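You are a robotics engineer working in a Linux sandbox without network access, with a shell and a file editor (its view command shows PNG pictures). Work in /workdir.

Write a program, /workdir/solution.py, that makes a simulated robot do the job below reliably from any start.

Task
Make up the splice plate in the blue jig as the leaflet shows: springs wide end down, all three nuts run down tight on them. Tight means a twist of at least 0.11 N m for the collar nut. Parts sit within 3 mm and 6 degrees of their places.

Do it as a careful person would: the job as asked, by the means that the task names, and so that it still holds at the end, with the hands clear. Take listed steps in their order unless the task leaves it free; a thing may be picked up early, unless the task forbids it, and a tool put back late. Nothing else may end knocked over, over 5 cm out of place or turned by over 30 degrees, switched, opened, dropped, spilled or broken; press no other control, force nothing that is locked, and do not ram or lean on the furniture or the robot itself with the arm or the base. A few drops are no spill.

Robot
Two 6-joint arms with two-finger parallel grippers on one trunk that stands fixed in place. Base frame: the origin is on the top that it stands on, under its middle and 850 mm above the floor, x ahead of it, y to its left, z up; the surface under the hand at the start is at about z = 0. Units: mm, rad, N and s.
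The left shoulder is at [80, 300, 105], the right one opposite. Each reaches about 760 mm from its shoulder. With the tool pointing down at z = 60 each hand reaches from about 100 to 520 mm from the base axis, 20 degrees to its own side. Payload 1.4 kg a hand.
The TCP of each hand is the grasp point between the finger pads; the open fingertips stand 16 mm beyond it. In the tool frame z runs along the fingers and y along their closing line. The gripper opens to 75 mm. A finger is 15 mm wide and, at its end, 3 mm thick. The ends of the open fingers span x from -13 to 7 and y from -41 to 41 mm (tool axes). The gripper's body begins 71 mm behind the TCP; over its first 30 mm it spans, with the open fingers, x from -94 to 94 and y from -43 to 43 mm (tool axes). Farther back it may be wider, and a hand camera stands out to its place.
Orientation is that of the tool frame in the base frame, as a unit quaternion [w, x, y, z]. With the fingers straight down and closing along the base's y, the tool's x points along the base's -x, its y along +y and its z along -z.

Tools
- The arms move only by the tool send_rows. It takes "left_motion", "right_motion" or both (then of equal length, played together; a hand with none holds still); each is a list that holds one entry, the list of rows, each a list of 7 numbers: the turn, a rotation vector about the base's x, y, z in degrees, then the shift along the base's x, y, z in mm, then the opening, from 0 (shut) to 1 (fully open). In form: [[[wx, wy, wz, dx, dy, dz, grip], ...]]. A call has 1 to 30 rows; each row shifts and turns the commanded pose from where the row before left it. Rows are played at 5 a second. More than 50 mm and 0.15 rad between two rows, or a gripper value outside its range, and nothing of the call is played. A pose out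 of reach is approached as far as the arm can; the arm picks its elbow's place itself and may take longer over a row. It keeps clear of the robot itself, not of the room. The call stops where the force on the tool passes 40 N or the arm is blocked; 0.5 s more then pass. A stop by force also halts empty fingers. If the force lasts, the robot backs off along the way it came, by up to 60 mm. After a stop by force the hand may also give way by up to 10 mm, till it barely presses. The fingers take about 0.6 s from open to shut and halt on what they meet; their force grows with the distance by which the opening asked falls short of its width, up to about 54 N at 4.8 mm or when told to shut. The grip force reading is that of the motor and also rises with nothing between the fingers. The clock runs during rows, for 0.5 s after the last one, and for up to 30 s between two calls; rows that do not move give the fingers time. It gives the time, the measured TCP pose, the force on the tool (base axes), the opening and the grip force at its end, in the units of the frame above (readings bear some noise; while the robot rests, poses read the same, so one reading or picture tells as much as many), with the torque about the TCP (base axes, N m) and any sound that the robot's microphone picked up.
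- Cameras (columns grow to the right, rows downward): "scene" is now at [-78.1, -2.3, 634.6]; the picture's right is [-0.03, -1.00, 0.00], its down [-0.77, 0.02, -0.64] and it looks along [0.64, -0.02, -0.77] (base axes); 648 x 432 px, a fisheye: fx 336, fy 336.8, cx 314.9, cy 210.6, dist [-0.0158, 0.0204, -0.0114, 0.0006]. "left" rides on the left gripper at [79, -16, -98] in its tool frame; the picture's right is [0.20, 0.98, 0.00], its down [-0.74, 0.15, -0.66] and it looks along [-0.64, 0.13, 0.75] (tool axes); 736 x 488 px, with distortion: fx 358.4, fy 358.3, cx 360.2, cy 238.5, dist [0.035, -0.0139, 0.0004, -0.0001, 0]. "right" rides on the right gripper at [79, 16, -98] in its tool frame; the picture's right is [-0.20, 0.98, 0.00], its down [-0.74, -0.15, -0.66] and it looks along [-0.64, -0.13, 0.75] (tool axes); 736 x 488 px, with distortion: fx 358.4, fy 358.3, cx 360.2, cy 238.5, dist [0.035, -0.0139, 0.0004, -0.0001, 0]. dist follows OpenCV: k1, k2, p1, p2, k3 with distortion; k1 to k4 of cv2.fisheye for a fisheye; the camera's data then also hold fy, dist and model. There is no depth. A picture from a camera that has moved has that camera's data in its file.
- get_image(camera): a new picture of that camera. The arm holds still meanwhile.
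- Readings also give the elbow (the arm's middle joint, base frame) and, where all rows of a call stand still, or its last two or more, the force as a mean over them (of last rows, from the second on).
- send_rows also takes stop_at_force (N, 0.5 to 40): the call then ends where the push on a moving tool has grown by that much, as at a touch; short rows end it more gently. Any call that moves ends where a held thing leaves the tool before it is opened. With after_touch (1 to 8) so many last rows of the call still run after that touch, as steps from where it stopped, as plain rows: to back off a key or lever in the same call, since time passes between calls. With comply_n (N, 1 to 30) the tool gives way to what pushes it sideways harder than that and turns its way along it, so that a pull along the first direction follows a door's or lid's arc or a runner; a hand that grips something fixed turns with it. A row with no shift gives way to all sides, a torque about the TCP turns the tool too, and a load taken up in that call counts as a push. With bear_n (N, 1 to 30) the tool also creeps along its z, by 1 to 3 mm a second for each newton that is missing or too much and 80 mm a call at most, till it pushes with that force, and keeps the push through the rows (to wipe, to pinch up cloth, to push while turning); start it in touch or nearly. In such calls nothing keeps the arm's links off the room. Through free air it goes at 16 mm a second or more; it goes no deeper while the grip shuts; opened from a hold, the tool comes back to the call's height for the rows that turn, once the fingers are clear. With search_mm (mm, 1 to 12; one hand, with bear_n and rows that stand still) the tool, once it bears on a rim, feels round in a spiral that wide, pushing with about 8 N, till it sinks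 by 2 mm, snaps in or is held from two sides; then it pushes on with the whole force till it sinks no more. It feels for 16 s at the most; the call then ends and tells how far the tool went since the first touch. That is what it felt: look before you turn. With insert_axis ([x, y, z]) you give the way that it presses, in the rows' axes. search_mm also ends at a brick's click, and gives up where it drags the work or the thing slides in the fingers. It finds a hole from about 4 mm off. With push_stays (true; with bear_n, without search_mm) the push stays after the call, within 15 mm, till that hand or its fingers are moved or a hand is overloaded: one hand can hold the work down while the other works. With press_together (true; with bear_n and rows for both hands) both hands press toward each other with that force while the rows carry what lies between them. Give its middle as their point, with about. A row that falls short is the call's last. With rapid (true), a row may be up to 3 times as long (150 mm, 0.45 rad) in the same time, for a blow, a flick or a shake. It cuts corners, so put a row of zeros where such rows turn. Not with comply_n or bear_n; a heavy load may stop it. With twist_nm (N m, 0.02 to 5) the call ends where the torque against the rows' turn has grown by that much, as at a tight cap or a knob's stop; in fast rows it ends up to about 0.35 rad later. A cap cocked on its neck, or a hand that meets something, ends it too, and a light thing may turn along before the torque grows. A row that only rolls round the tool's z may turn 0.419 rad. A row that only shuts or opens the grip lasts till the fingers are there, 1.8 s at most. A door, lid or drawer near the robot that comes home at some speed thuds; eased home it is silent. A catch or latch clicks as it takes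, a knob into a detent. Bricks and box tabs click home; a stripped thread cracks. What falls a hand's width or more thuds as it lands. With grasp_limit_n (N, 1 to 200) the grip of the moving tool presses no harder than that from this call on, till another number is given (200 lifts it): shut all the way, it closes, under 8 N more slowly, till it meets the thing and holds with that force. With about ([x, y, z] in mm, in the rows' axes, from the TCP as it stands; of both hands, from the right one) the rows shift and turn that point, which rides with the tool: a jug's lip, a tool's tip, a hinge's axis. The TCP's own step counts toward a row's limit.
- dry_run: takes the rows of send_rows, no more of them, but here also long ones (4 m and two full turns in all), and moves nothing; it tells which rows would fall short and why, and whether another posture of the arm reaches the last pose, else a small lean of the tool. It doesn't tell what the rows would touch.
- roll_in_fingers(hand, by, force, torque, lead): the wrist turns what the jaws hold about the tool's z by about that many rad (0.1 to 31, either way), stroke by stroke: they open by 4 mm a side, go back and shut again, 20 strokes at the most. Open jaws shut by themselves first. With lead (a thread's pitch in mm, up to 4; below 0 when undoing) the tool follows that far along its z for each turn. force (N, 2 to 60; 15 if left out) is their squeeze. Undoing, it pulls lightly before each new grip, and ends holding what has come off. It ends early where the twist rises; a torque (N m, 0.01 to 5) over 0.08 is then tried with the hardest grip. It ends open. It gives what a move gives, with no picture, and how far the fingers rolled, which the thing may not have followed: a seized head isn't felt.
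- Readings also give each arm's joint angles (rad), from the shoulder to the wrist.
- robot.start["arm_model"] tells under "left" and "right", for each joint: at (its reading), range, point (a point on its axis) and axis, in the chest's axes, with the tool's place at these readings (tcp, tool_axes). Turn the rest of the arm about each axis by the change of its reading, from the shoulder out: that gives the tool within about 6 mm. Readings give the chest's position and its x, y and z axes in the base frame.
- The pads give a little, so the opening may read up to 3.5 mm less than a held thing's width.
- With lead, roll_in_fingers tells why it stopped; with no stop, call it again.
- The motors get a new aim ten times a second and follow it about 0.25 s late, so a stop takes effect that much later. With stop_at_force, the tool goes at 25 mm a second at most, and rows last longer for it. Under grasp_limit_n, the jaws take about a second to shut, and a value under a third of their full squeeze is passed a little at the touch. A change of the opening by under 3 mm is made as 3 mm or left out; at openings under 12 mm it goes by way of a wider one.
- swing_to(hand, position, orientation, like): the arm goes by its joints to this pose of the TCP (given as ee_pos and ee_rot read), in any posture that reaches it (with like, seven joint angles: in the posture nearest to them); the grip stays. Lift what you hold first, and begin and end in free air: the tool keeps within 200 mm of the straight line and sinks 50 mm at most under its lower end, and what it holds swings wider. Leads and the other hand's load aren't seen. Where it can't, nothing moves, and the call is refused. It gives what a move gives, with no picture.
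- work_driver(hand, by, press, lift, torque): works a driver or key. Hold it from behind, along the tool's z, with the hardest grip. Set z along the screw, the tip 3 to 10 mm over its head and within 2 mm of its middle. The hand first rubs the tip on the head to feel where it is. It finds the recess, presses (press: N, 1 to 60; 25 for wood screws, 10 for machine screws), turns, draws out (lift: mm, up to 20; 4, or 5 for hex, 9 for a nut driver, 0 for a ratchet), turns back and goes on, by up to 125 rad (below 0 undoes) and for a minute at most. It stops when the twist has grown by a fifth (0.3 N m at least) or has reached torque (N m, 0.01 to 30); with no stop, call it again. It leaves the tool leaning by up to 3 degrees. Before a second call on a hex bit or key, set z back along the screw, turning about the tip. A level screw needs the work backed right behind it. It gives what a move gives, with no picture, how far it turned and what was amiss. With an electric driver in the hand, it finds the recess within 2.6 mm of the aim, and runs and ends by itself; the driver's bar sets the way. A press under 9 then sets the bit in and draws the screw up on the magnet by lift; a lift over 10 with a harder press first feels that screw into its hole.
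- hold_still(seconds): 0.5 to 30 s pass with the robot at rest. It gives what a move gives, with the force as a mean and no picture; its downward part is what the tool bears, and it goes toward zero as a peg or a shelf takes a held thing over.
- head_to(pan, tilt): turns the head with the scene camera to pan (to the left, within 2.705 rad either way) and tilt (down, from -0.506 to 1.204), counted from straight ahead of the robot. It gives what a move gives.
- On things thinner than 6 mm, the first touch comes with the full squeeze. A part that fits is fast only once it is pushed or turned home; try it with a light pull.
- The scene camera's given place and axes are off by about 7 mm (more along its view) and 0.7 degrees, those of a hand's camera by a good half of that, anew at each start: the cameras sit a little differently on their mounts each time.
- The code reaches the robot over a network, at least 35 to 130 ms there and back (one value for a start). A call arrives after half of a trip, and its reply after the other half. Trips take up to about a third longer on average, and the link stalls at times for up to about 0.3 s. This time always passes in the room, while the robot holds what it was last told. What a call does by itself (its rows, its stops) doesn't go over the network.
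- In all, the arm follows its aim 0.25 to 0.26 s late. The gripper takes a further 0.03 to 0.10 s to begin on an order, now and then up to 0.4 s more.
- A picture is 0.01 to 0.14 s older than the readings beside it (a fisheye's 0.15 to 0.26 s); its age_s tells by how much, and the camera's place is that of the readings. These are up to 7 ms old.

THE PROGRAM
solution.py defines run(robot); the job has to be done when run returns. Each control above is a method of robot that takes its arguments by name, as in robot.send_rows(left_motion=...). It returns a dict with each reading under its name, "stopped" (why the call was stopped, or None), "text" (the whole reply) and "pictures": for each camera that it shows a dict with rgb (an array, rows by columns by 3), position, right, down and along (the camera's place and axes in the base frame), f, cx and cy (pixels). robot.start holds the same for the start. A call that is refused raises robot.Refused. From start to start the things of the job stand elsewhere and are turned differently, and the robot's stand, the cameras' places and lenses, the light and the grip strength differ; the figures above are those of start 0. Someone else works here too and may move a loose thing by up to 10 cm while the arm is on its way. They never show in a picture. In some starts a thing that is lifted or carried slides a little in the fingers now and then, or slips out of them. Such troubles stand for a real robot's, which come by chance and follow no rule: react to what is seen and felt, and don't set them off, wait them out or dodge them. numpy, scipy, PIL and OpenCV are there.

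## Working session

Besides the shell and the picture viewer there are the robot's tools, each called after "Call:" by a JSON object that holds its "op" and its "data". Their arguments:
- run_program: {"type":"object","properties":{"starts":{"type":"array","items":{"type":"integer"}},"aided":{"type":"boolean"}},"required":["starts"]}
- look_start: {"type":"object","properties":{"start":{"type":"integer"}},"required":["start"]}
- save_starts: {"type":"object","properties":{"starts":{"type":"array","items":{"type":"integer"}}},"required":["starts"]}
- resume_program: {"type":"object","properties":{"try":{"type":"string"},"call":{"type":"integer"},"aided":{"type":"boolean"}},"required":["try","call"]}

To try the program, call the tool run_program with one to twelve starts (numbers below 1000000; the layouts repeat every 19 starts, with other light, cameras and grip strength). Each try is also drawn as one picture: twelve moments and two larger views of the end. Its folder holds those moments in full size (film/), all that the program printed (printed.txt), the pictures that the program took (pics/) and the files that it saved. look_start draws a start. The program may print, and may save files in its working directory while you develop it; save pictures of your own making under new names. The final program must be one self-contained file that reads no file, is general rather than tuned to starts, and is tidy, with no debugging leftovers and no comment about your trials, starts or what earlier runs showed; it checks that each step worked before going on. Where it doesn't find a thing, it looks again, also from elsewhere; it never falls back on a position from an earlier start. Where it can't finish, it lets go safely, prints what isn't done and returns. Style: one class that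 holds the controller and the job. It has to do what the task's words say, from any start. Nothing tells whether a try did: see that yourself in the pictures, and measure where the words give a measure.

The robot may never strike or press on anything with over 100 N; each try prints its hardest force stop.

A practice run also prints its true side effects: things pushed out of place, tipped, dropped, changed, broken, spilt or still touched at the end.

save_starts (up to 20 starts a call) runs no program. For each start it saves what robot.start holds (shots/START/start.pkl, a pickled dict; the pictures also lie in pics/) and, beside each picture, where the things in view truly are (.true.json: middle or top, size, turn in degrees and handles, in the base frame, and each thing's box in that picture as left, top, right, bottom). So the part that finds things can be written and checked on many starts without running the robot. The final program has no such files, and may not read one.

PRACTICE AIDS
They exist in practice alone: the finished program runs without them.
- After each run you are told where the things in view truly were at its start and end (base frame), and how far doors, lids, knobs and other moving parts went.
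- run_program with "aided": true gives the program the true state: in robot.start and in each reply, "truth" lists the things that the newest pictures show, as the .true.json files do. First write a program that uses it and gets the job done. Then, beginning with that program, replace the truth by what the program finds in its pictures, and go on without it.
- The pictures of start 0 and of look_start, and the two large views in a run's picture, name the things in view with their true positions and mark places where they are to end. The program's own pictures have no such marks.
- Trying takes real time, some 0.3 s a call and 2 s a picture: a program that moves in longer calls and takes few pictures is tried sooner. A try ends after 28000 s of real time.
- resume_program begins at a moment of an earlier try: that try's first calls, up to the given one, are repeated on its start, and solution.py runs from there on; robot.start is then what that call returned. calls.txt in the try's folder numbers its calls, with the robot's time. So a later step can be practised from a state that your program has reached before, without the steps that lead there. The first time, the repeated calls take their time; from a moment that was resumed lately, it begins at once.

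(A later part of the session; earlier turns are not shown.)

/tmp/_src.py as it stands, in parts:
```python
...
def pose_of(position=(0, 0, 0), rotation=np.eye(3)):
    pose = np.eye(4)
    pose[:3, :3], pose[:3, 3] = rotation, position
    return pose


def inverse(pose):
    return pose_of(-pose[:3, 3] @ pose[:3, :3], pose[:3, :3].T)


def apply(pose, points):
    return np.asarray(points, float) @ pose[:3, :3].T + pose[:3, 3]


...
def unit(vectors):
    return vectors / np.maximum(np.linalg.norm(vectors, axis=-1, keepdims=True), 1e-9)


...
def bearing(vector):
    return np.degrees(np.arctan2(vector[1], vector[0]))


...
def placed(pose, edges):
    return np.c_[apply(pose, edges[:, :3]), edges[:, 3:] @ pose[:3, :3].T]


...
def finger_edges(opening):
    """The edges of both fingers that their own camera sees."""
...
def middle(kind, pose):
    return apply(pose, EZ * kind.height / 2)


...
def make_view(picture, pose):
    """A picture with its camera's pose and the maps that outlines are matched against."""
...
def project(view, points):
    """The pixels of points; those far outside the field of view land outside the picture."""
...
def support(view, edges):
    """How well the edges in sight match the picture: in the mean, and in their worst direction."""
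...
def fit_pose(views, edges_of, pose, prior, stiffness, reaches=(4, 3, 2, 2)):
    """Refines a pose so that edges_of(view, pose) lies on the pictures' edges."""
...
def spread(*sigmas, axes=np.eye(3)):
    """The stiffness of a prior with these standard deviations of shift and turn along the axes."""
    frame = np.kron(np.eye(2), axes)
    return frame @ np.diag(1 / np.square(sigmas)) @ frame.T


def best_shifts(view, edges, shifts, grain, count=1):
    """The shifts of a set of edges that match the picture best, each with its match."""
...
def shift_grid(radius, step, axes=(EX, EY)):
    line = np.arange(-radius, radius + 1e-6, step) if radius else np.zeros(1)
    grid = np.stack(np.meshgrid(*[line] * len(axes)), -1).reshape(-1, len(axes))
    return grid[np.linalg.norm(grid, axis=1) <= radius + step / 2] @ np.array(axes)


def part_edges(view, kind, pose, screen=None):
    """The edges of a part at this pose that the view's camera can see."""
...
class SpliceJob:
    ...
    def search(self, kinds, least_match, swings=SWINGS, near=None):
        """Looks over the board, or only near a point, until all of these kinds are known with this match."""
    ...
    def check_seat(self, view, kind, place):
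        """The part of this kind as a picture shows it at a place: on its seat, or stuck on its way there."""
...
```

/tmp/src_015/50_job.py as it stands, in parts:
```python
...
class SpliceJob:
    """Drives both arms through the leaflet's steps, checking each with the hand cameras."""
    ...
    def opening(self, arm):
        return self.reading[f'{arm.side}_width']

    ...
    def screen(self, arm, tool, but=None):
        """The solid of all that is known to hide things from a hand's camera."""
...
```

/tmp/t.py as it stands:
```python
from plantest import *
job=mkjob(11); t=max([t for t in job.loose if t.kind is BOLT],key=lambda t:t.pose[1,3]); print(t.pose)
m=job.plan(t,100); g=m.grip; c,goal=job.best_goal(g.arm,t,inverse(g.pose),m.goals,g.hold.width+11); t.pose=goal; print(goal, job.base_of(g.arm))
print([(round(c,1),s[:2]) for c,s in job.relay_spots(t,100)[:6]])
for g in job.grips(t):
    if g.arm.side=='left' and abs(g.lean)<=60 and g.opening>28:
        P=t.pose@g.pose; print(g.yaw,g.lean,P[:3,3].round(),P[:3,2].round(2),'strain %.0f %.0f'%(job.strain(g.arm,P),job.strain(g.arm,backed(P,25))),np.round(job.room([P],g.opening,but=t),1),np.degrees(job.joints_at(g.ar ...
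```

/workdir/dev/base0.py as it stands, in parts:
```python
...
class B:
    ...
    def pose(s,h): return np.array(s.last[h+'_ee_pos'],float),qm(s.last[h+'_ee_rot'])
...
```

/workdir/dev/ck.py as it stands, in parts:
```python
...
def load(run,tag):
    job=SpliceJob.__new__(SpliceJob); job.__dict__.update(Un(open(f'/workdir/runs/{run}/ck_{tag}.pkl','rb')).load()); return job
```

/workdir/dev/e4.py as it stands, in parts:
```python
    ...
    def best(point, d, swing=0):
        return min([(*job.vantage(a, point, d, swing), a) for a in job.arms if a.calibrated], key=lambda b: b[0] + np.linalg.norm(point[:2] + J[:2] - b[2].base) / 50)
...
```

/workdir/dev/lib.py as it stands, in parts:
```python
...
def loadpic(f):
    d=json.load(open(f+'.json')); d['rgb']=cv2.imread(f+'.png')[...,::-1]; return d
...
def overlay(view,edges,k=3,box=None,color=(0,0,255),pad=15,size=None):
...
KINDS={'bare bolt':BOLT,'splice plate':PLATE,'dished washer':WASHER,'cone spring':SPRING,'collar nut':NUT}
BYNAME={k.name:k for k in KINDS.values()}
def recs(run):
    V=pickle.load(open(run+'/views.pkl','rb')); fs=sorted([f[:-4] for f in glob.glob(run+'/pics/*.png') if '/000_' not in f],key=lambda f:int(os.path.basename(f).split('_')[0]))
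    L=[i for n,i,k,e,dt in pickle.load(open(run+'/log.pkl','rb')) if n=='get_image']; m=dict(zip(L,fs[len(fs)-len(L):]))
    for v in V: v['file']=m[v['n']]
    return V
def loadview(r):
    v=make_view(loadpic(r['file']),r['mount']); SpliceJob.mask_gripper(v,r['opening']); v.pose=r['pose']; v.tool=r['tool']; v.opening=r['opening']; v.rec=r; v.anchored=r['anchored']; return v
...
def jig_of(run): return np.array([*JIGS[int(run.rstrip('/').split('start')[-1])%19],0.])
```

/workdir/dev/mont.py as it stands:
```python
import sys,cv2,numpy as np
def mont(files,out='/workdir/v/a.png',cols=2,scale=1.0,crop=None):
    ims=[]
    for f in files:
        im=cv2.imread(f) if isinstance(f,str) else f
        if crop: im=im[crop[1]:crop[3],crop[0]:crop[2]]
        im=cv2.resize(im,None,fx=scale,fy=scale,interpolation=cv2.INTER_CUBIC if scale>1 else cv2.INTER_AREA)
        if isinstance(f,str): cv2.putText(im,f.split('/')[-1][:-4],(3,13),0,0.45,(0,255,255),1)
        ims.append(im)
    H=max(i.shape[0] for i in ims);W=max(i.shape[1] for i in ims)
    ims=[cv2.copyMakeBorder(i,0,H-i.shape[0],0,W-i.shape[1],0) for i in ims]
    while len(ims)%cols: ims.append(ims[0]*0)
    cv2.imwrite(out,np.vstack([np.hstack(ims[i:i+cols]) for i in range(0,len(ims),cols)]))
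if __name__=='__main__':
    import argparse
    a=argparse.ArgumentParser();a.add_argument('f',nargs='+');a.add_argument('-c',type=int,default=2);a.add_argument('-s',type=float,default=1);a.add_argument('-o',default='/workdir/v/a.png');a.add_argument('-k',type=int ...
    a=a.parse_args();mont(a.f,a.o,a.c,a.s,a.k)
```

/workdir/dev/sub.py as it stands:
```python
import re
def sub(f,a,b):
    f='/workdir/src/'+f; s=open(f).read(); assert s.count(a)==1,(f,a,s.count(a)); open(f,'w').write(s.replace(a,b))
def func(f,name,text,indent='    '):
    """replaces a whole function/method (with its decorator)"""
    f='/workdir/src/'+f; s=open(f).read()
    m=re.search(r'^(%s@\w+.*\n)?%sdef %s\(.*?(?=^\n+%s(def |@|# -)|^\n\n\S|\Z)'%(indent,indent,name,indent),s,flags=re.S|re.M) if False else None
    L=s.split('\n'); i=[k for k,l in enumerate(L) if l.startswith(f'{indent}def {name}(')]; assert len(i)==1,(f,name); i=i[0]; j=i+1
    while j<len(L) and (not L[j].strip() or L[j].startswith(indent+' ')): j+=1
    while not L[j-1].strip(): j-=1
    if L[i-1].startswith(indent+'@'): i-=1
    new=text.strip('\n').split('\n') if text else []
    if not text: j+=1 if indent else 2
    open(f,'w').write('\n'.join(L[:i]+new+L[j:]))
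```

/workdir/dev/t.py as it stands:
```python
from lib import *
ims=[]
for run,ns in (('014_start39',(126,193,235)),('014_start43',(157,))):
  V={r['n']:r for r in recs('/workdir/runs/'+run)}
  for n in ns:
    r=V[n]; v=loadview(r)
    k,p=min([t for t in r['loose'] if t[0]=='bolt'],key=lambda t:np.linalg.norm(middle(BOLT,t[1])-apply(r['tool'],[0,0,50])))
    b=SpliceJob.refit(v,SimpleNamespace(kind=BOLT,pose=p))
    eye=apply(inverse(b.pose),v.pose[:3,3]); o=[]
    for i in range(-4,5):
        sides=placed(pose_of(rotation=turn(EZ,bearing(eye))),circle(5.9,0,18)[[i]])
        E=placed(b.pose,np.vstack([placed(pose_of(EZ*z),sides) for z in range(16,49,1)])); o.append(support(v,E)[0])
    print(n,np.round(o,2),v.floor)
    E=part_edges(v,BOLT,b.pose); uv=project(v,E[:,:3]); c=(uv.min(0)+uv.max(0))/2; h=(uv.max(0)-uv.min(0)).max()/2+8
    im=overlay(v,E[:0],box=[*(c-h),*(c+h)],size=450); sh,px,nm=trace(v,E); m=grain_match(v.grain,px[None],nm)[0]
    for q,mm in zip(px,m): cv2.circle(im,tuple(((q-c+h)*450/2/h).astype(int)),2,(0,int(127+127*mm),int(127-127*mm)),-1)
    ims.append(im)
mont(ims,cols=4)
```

```bash
cd /workdir/dev; export OMP_NUM_THREADS=1 OPENBLAS_NUM_THREADS=1; cat > relstat.py <<'EOF'
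# errors in the tool's axes: held belief at the last look before release, the truth before opening and after, and the seat measure
from lib import *
import re
TN={k.name:n for n,k in KINDS.items()}
num=lambda s:np.array(list(map(float,s.split())))
D={}
for run in sorted(sum([glob.glob(f'/workdir/runs/{a}_*') for a in sys.argv[1:]],[])):
    J=jig_of(run); V={r['n']:r for r in pickle.load(open(run+'/views.pkl','rb'))}; L={x[1]:x for x in pickle.load(open(run+'/log.pkl','rb'))}
    T=open(run+'/dev.txt').read().split('\n')
    for i,l in enumerate(T):
        m=re.search(r'^ *(\d+) .*let go (\w+) \[(.*?)\] lean (\S+).*true \[(.*?)\]',l)
        if m and m[2] in('washer','spring') and 'seat' in T[i+1]:
            n,k,b,t=int(m[1]),m[2],num(m[3]),num(m[5]); p=round(t[1]/100)*100
            if abs(t[0])>6 or abs(t[1]-p)>6 or t[2]>60: continue
            s=num(re.search(r'seat [\d.]+ \w+ \[(.*?)\]',T[i+1])[1]); R=V[n+1]['tool'][:3,:3]; y=unit(R[:2,1]); x=np.array([y[1],-y[0]])*np.sign(R[0,0]*y[1]-R[1,0]*y[0]); A=np.array([x,y])
            t0=min([q['centre']-J for q in L[n-3][3]['truth'] if q['name']==TN[k]],key=lambda c:np.linalg.norm(c-t))
            P=np.array([0,p]); D.setdefault(k,[]).append(np.r_[A@(b[:2]-P),A@(t0-b)[:2],(t0-b)[2],A@(t-t0)[:2],A@(s-t)[:2],A@(t[:2]-P),int(run[-2:]),n,np.degrees(np.arccos(-R[2,2]))])
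for k,v in D.items():
    v=np.array(v); print(k,len(v))
    for nm,sl in (('believed off',slice(0,2)),('true held - believed',slice(2,5)),('release shift',slice(5,7)),('seat measure - true',slice(7,9)),('final',slice(9,11))): print('  ',nm,v[:,sl].mean(0),v[:,sl].std(0))
    print(v[np.hypot(*v[:,9:11].T)>2.6].round(1))
EOF
python relstat.py 015
```

```text
washer 43
   believed off [-0.43  0.11] [0.74 0.64]
   true held - believed [ 0.53 -0.24  1.07] [1.51 1.2  2.48]
   release shift [-0.15 -0.11] [0.45 0.37]
   seat measure - true [-0.08 -0.08] [1.5  1.27]
   final [-0.05 -0.24] [1.77 1.23]
[[ -0.    0.4   3.1  -1.1   4.3  -1.   -1.7   0.6   0.6   2.1  -2.4  58.  376.    6.7]
 [ -0.6  -2.   -0.4  -1.    2.    0.    0.    0.2   0.4  -1.   -3.   58.  394.    0.8]
 [  0.2   0.    1.5   1.4  -0.8   0.9  -0.4  -1.3  -1.6   2.7   1.   58.  433.    2. ]
 [ -1.7   0.3  -0.7  -2.4   0.3   0.    0.    0.7   0.9  -2.4  -2.1  60.  363.    0.1]
 [  0.5  -0.6   6.8   3.4  12.7   0.    0.   -7.6  -6.5   7.3   2.8  74.  508.   10.2]
 [ -1.5  -1.1  -0.5  -0.9   0.7   0.    0.    0.2   0.8  -2.   -2.   75.  333.    1.5]
 [ -2.3   0.6  -0.6   0.1   0.2   0.    0.    1.3  -1.   -2.9   0.7  75.  407.    1. ]]
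spring 49
   believed off [-0.18 -0.05] [0.68 0.43]
   true held - believed [-0.22  0.2   1.6 ] [1.53 1.46 2.21]
   release shift [ 0.04 -0.12] [0.27 0.42]
   seat measure - true [0.49 0.14] [1.34 0.64]
   final [-0.37  0.02] [1.62 1.58]
[[  -0.8    0.4   -1.9   -0.8    1.4    0.     0.     1.2    1.3   -2.8   -0.5   58.   571.     2.6]
 [  -0.9   -0.3   -0.9   -1.    -0.8   -0.5   -0.9   -0.3    0.5   -2.3   -2.2   58.   651.     0.9]
 [  -1.3   -0.6   -1.5    1.9    1.2    0.     0.     3.5   -0.9   -2.7    1.2   60.   445.    24.4]
 [   0.3   -0.4   -2.7   -1.1   -1.     0.     0.     0.     0.8   -2.4   -1.4   60.   495.     4.8]
 [   0.1   -1.3    2.5   -0.5    1.     0.     0.    -0.7    0.4    2.6   -1.8   60.   526.     6.2]
 [  -0.2    0.2   -0.3   -1.1    3.8   -0.2   -2.2    1.1    0.7   -0.8   -3.1   60.   579.     0.7]
 [  -0.3   -0.4    2.3   -2.     1.2    0.     0.    -1.9    0.7    2.    -2.4   64.   457.    24.4]
 [  -1.4   -0.3   -1.5    0.7    1.4    0.     0.     3.2   -0.4   -3.     0.3   68.   540.    19.3]
 [  -0.6    0.6   -2.2   -0.9    1.6    0.     0.     5.3    1.2   -2.8   -0.3   73.   591.     7. ]
 [  -1.6    0.5   -0.7    2.9    8.9    0.     0.     0.8   -0.    -2.3    3.5   74.  1055.     1.2]
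 [  -0.7   -0.4   -1.3    4.     1.4    0.     0.     0.9   -0.4   -2.     3.6   74.  1084.     0.8]
 [  -0.1   -0.     2.2    2.1    8.9    0.     0.     1.8   -0.1    2.1    2.1   74.  1113.     2. ]
 [   0.2   -0.1   -2.4    3.6    0.4    0.     0.     1.1   -0.2   -2.2    3.5   74.  1137.     1.5]
 [  -1.8   -0.3    3.9    3.9   -0.3    0.     0.     1.1    0.1    2.1    3.5   74.  1164.    12.9]
 [   0.4    0.6    2.6    2.4    7.9    0.     0.    -0.2    0.2    3.     3.    74.  1197.     0.5]
 [  -0.4    0.2   -2.4    3.     2.2    0.9   -1.1   -0.4   -0.1   -1.9    2.1   74.  1225.     0.8]]
```

```bash
cd /workdir/dev; export OMP_NUM_THREADS=1 OPENBLAS_NUM_THREADS=1; cat > mounts.py <<'EOF'
from lib import *
for run in sorted(sum([glob.glob(f'/workdir/runs/{a}_*') for a in sys.argv[1:]],[])):
    V=recs(run); o=run[-2:]
    for side,sg in (('left',-1),('right',1)):
        W=[r for r in V if r['side']==side]
        if W:
            r=W[0]; s=[]
            for r in [r for r in W if r['opening']>74][:6]:
                v=make_view(loadpic(r['file']),r['mount']); s.append(support(v,finger_edges(r['opening']))[0])
            o+=f"  {side[0]} {(r['mount'][:3,3]-[79,16*sg,-98]).round(1)} {np.array(s)}"
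    print(o)
EOF
python mounts.py 015; cat > /tmp/m.py <<'EOF'
from lib import *
run='/workdir/runs/015_start74'; V=[r for r in recs(run) if r['side']=='right' and r['opening']>74]
ims=[]
for f in [run+'/pics/000_right']+[r['file'] for r in V[:3]]:
    v=make_view(loadpic(f),V[0]['mount']); ims.append(overlay(v,finger_edges(75),k=1.0,box=[0,0,736,488]))
mont(ims,cols=2)
EOF
cp /tmp/m.py t.py; python t.py
```

```text
57  l [-0.3  0.2  1.2] [0.65 0.71 0.81 0.7  0.67 0.82]  r [-3.7  0.7  3.1] [0.69 0.91 0.76 0.85 0.81 0.86]
58  l [-2.2  1.8  7.9] [0.72 0.83 0.84 0.76 0.71 0.83]  r [-3.  -1.3  4.2] [0.7  0.82 0.71 0.74 0.71 0.79]
59  l [ 1.1  2.8 -1.5] [0.74 0.85 0.84 0.77 0.84 0.87]  r [-2.2  1.2  2.1] [0.63 0.72 0.74 0.62 0.75 0.73]
60  l [-5.2 -1.2  5.5] [0.74 0.83 0.88 0.78 0.75 0.81]  r [-1.2 -0.4  4.3] [0.63 0.79 0.61 0.78 0.71 0.77]
62  l [ 1.8 -1.4  2.2] [0.84 0.72 0.66 0.82 0.85 0.78]  r [-0.3  0.   3.4] [0.9  0.73 0.76]
64  l [ 8.5 -2.8  1.7] [0.63 0.73 0.82 0.61 0.77 0.8 ]  r [-1.8  2.9  2.1] [0.68 0.9  0.72 0.87 0.76 0.84]
65  l [ 0.1 -3.5  4.6] [0.58 0.73 0.79 0.7  0.81 0.63]  r [-2.4  2.2  4.2] [0.68 0.82 0.68 0.72 0.75 0.72]
68  l [-4.9  0.5  1. ] [0.79 0.71 0.79 0.81 0.85 0.86]  r [ 0.3  0.7 -1.8] [0.72 0.88 0.74 0.68 0.69 0.85]
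70  l [2.7 0.7 0.7] [0.64 0.69 0.76 0.78 0.73 0.79]  r [ 5.   2.7 -2.8] [0.75 0.87 0.79 0.76 0.7  0.87]
73  l [ 8.6 -1.9 -2. ] [0.61 0.75 0.82 0.58 0.77 0.83]  r [3.2 1.5 0.2] [0.72 0.82 0.76 0.69 0.71 0.85]
74  l [-6.3 -2.9  6.2] [0.67 0.81 0.83 0.65 0.67 0.79]  r [-7.9  0.6  8.4] [0.38 0.38 0.3  0.45 0.31 0.43]
75  l [ 5.9  0.  -0.6] [0.72 0.84 0.69 0.74 0.83 0.88]  r [ 2.3 -2.   1.1] [0.79 0.87 0.72 0.73 0.79 0.87]
```

View /workdir/v/a.png

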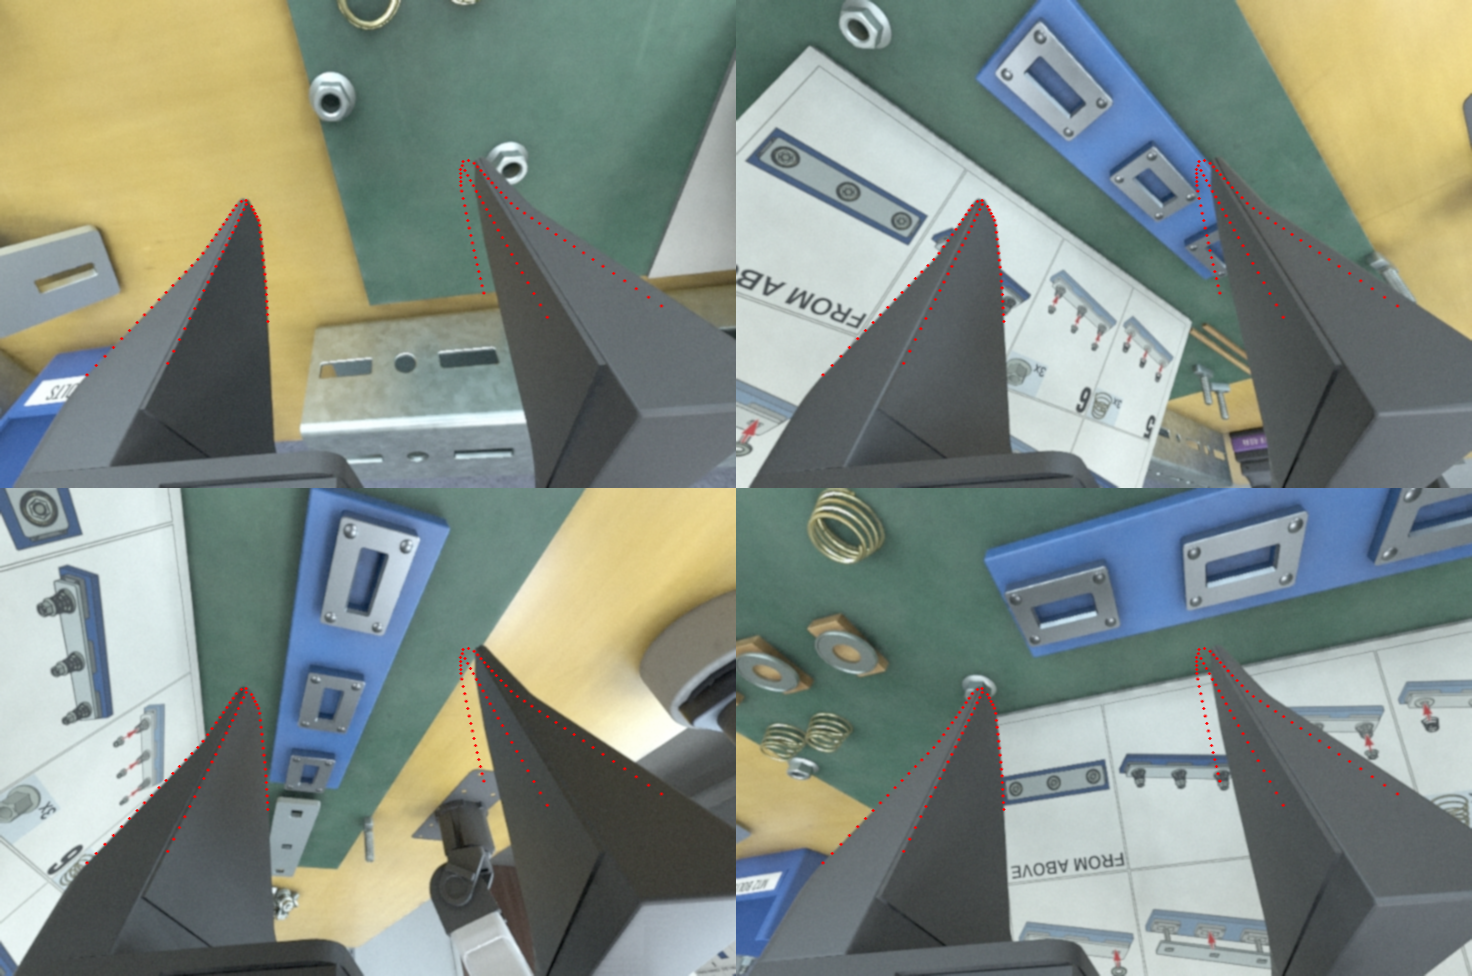

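```bash
cd /workdir/dev; export OMP_NUM_THREADS=1 OPENBLAS_NUM_THREADS=1; cat > /tmp/ed.py <<'EOF'
import sys; sys.path.insert(0,'/workdir/dev')
from sub import sub, func
func('50_job.py','calibrate_mount','''
    def calibrate_mount(self, arm, pictures):
        """Finds how the camera sits on the hand from pictures of the open fingers; tells whether it did."""
        edges = finger_edges(self.opening(arm))
        views = [make_view(picture, arm.mount) for picture in pictures]
        grain = cv2.GaussianBlur(np.mean([view.grain for view in views], 0), (0, 0), 1.2)
        right, down, along = arm.mount[:3, :3].T
        found = [(match, shift + depth * along) for depth in np.arange(-32, 32.1, 2) for match, shift in best_shifts(
            views[0], placed(pose_of(depth * along), edges), shift_grid(15, 0.5, (right, down)), grain)]
        fingers = pose_of(max(found, key=lambda best: best[0])[1])
        fingers = fit_pose(views, lambda view, pose: placed(pose, edges), fingers, fingers,
                           spread(5, 5, 5, 0.3, 0.3, 0.3), (4, 3, 2, 2, 2))
        if min(max(support(view, half)[0] for view in views) for half in np.split(placed(fingers, edges), 2)) < 0.5:
            return False
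        arm.mount = inverse(fingers) @ arm.mount
        return True
''')
EOF
python /tmp/ed.py; cat > mounts2.py <<'EOF'
from lib import *
from multiprocessing import Pool
import time
def work(run):
    o=run[-11:]
    for side,sg in (('left',-1),('right',1)):
        fs=sorted(glob.glob(run+f'/pics/*_{side}.png'),key=lambda f:int(os.path.basename(f).split('_')[0]))[:2]; P=[loadpic(f[:-4]) for f in fs]
        V=[r for r in pickle.load(open(run+'/views.pkl','rb')) if r['side']==side]
        st=pickle.load(open('/workdir/shots/0/start.pkl','rb')); job=SpliceJob(SimpleNamespace(start=st,Refused=KeyError)); arm=job.arms[side=='right']; m0=arm.mount; t=time.time()
        ok=job.calibrate_mount(arm,P); E=finger_edges(75.); vs=[make_view(p,arm.mount) for p in P]
        o+=f"  {side[0]} {ok} {((arm.mount-m0)[:3,3]@m0[:3,:3]).round(1)} {np.array([max(support(v,h)[0] for v in vs) for h in np.split(E,2)])} was {(V[0]['mount']-arm.mount)[:3,3].round(0) if V else ''}"
    return o
if __name__=='__main__':
    for o in Pool(2).map(work,sorted(glob.glob('/workdir/runs/01[345]_*')),1): print(o)
EOF
time python mounts2.py
```

```text
013_start19  l True [-4.4  2.1  1.8] [0.84 0.93] was [-0. -0. -0.]  r True [-1.3 -2.8  1.8] [0.93 0.84] was [ 0. -0. -0.]
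013_start20  l True [-4.1 -0.2  1.4] [0.81 0.92] was [-0. -0. -0.]  r True [ 3.9  4.2 -0.9] [0.97 0.88] was [ 0.  0. -0.]
013_start24  l True [-0.8 -2.5  4.3] [0.87 0.93] was [ 0.  0. -0.]  r True [ 1.5 -3.5 -1.6] [0.85 0.89] was [ 0.  0. -0.]
013_start27  l True [-6.6 -3.5  2.8] [0.74 0.81] was [ 0. -0. -0.]  r True [ 0.4  1.5 12.6] [0.94 0.8 ] was [ 0.  0. -0.]
013_start30  l True [-2.  -2.5 10.4] [0.82 0.88] was [-0. -0.  0.]  r True [-3.6 -1.6 -5.9] [0.95 0.8 ] was [-0. -0.  0.]
013_start32  l True [-2.  -1.   5.4] [0.84 0.89] was [ 0. -0. -0.]  r True [1.  2.2 6.1] [0.93 0.86] was [ 0.  0. -0.]
013_start35  l True [-0.6 -0.2  2.4] [0.81 0.89] was [-0. -0. -0.]  r True [-4.7 -0.1 14.1] [0.95 0.84] was [0. 0. 0.]
013_start37  l True [ 2.4 -3.   2.6] [0.79 0.92] was [-0. -0.  0.]  r True [ 0.8  2.8 12.7] [0.9  0.81] was [-0.  0.  0.]
014_start38  l True [-1.2  0.4 -6.1] [0.69 0.84] was [ 0. -0.  0.]  r True [ 1.6 -1.9 -5.9] [0.96 0.85] was [ 0. -0.  0.]
014_start39  l True [ 3.5 -2.5 -5.9] [0.77 0.83] was [-0. -0.  0.]  r True [ 3.  -4.2 -7.8] [0.95 0.82] was [0. 0. 0.]
014_start40  l True [-3.1 -1.8  0.9] [0.81 0.89] was [ 0. -0.  0.]  r True [-1.   1.   5.7] [0.93 0.84] was [0. 0. 0.]
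014_start41  l True [ 0.8 -3.7  8.9] [0.92 0.9 ] was [-0. -0. -0.]  r True [2.7 0.3 1. ] [0.94 0.85] was [0. 0. 0.]
014_start43  l True [-4.4 -2.9  3.9] [0.83 0.94] was [ 0. -0. -0.]  r True [-4.  -0.8  5.7] [0.85 0.93] was [0. 0. 0.]
014_start44  l True [-4.  -5.5  0.5] [0.77 0.87] was [-0.  0. -0.]  r True [1.5 2.3 0.8] [0.9  0.81] was [-0.  0.  0.]
014_start46  l True [-7.3 -3.  -5.2] [0.75 0.8 ] was [-0. -0.  0.]  r True [ 0.2 -1.4 -6.4] [0.95 0.8 ] was [-0. -0.  0.]
014_start49  l True [-1.5 -4.2 -4.3] [0.8  0.91] was [-0. -0. -0.]  r True [-4.3 -0.3  8.9] [0.94 0.9 ] was [ 0. -0. -0.]
014_start51  l True [-3.  -3.  -2.5] [0.88 0.92] was [-0. -0. -0.]  r True [-0.7  3.7 -0.8] [0.92 0.87] was [0. 0. 0.]
014_start54  l True [-0.9 -2.5  2.2] [0.79 0.91] was [-0. -0.  0.]  r True [-1.8 -1.1  6.8] [0.95 0.87] was [-0.  0.  0.]
014_start55  l True [-3.2 -0.4 -1. ] [0.8  0.89] was [ 0. -0.  0.]  r True [-1.3  0.6 -8.5] [0.96 0.86] was [0. 0. 0.]
014_start56  l True [-6.1 -0.9  6.1] [0.73 0.92] was [-0. -0. -0.]  r True [ 6.2  2.2 -1.6] [0.93 0.83] was [0. 0. 0.]
015_start57  l True [-0.4 -0.8  0.8] [0.75 0.85] was [-0. -0. -0.]  r True [1.7 1.4 5.2] [0.94 0.91] was [ 0. -0. -0.]
015_start58  l True [ 0.7 -3.5  7.4] [0.85 0.92] was [ 0. -0. -0.]  r True [-0.6  0.4  5.9] [0.93 0.75] was [0. 0. 0.]
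015_start59  l True [ 2.3  0.4 -1.7] [0.81 0.9 ] was [-0. -0. -0.]  r True [1.8 0.9 3.4] [0.94 0.82] was [ 0. -0.  0.]
015_start60  l True [-3.  -0.2  7.1] [0.86 0.93] was [ 0.  0. -0.]  r True [-0.1 -1.   4.6] [0.91 0.72] was [0. 0. 0.]
015_start62  l True [-1.6 -3.3  0.1] [0.79 0.89] was [-0. -0. -0.]  r True [ 0.2 -1.2  3.4] [0.85 0.87] was [0. 0. 0.]
015_start64  l True [-1.6 -8.1 -4.8] [0.84 0.86] was [-0. -0. -0.]  r True [3.4 0.4 2.9] [0.96 0.89] was [0. 0. 0.]
015_start65  l True [-4.  -3.8  2.7] [0.74 0.81] was [-0. -0.  0.]  r True [ 2.8 -0.5  4.9] [0.93 0.83] was [ 0. -0.  0.]
015_start68  l True [-1.1  2.8  3.7] [0.88 0.93] was [-0. -0.  0.]  r True [ 0.8  1.7 -1.1] [0.94 0.84] was [0. 0. 0.]
015_start70  l True [ 0.5 -2.6 -1.3] [0.74 0.81] was [-0. -0. -0.]  r True [ 1.7 -1.4 -5.2] [0.93 0.92] was [0. 0. 0.]
015_start73  l True [-0.8 -5.6 -7.5] [0.78 0.88] was [-0. -0. -0.]  r True [ 0.9 -1.9 -1.6] [0.94 0.81] was [0. 0. 0.]
015_start74  l True [-4.8 -0.   8. ] [0.8  0.94] was [-0. -0.  0.]  r True [ 0.1 -0.3 18.9] [0.93 0.8 ] was [ 3.  3. -6.]
015_start75  l True [ 0.5 -4.1 -4.1] [0.73 0.92] was [ 0. -0. -0.]  r True [-2.3 -1.2  0.5] [0.93 0.9 ] was [ 0.  0. -0.]
real	0m22.068s
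user	0m38.397s
sys	0m3.350s
```

```bash
cd /workdir/dev; export OMP_NUM_THREADS=1 OPENBLAS_NUM_THREADS=1; sed -i 's/np.split(placed(fingers, edges), 2)) < 0.5:/np.split(placed(fingers, edges), 2)) < 0.55:/' ../src/50_job.py; cat > seatview.py <<'EOF'
# seatview.py kind start:n ... : check_seat replayed, with overlay
from lib import *
def mk(r):
    job=SpliceJob.__new__(SpliceJob); job.fitted=[SimpleNamespace(kind=BYNAME[k],pose=p,place=round(p[1,3]/100)*100) for k,p in r['fitted']]; job.loose=[SimpleNamespace(kind=BYNAME[k],pose=p,match=.8,failures=0) for k,p in r['loose']]
    v=loadview(r); v.arm=SimpleNamespace(held=r['held'] and SimpleNamespace(kind=BYNAME[r['held'][0]],pose=r['held'][1])); return job,v
TN={k.name:n for n,k in KINDS.items()}
def truth(run,r,kind,p):
    return min([t['centre']-jig_of(run) for t in r['truth'] if t['name']==TN[kind.name]],key=lambda c:np.linalg.norm(c-p))
if __name__=='__main__':
  kind=BYNAME[sys.argv[1]]; ims=[];ims2=[]
  for a in sys.argv[2:]:
    s,n=a.split(':'); run=sorted(glob.glob(f'/workdir/runs/*_start{s}'))[-1]; r=[r for r in recs(run) if r['n']==int(n)][0]; job,v=mk(r)
    place=round(apply(r['tool'],[0,0,60])[1]/100)*100; t=job.check_seat(v,kind,place); print(a,t.match,middle(kind,t.pose),truth(run,r,kind,middle(kind,t.pose)),bearing(t.pose[:3,0]))
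    E=part_edges(v,kind,t.pose,job.screen(v.arm,v.tool)); uv=project(v,E[:,:3]); c=(uv.min(0)+uv.max(0))/2; h=(uv.max(0)-uv.min(0)).max()/2+22; b=[*(c-h),*(c+h)]
    ims.append(overlay(v,E[:0],box=b,size=360)); ims2.append(overlay(v,E,box=b,size=360))
  mont(ims+ims2,cols=len(ims))
EOF
python seatview.py spring 60:446 68:541 73:592 64:458
```

```text
60:446 0.6152202916279225 [ -0.61 100.65  57.  ] [  3. 100.  57.] -41.705911020377826
68:541 0.7426056934548729 [-0.22 99.95 57.  ] [  3. 100.  57.] -89.91445827134139
73:592 0.6661142434601837 [  -2.24 -101.45   57.  ] [  2. -98.  57.] 134.96342721077073
64:458 0.6891705150739267 [ 1.35 99.02 57.  ] [ 1. 97. 57.] -137.58824184899296
```

View /workdir/v/a.png

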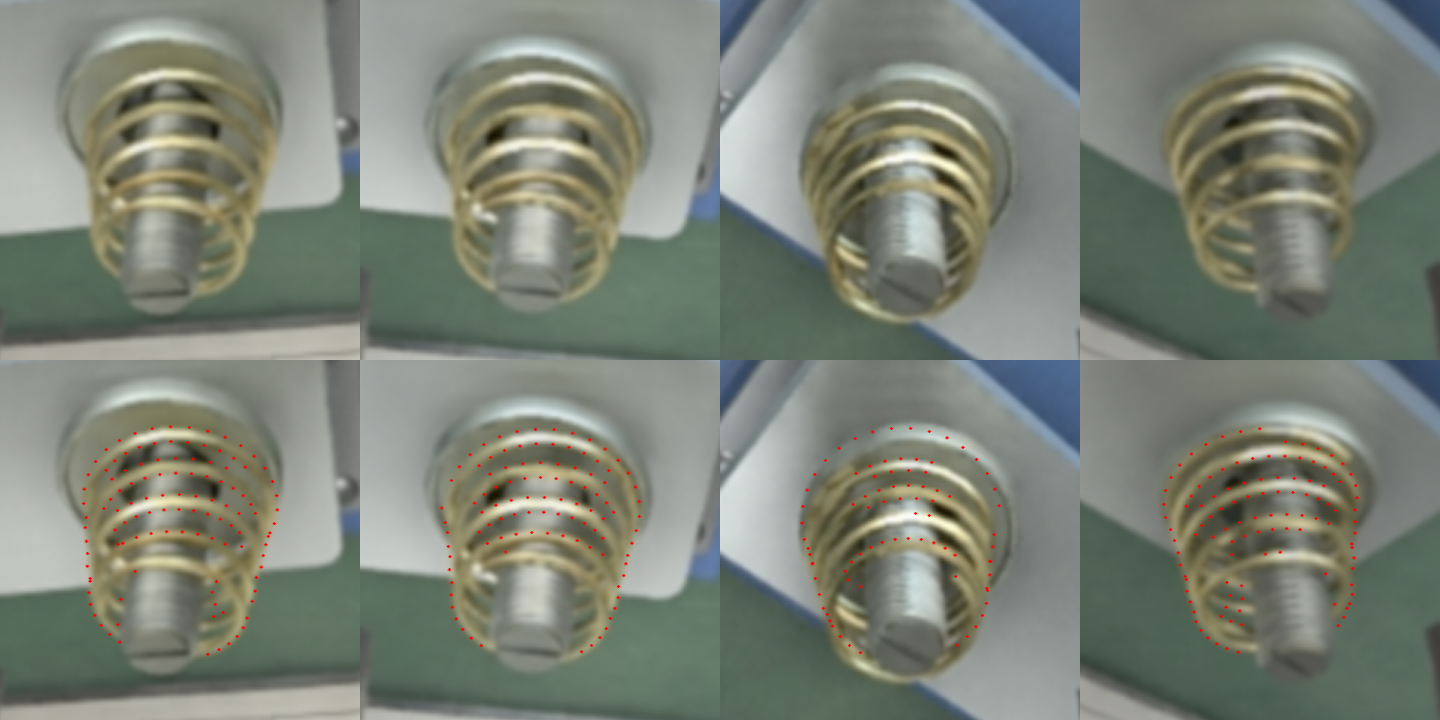

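```bash
cd /workdir && wc -l src/*.py && ls dev runs | head -150
```

```text
    82 src/10_geometry.py
   192 src/20_shapes.py
   187 src/25_parts.py
   246 src/30_vision.py
   163 src/35_recognise.py
    72 src/40_arm.py
   135 src/50_job.py
    91 src/55_motion.py
   222 src/60_plan.py
   165 src/65_moves.py
   106 src/70_measure.py
   179 src/75_handle.py
    67 src/80_nuts.py
   115 src/85_job.py
  2022 total
dev:
base0.py
bias.py
bias2.py
build.sh
busy.py
cal0.pkl
calib0.py
calib1.py
calib2.py
calib3.py
calib4.py
ck.py
closing.py
cmd.py
dbg.py
det.py
det2.py
det3.py
det4.py
devjob.py
drift.py
e1.py
e2.py
e3.py
e4.py
e5.py
e6.py
e7.py
fing.py
fing2.py
fing3.py
grain1.py
grain2.py
lg.sh
lib.py
loadstat.py
mc.py
mc2.py
mont.py
mounts.py
mounts2.py
mv.py
nutlog.sh
plantest.py
plot.py
raw.py
rec.py
relstat.py
scan2.py
seatstat.py
seatview.py
show.py
slides.py
spr2.py
spring.py
src_014
src_015
sub.py
surv.py
t.py
table.py
tr.py
truth19.pkl
tune.py
vis0.py
wdepth.py
wtune.py
zoom.py

runs:
002_start11
003_start0
004_start0
004_start19
004_start7
004_start8
005_start0
006_start0
007_start0
007_start7
008_start0
008_start7
009_start1
009_start11
009_start13
009_start18
009_start5
009_start8
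010_start0
010_start14
011_start0
011_start12
011_start14
011_start9
012_start14
012_start16
012_start9
013_start19
013_start20
013_start24
013_start27
013_start30
013_start32
013_start35
013_start37
014_start38
014_start39
014_start40
014_start41
014_start43
014_start44
014_start46
014_start49
014_start51
014_start54
014_start55
014_start56
015_start57
015_start58
015_start59
015_start60
015_start62
015_start64
015_start65
015_start68
015_start70
015_start73
015_start74
015_start75
```

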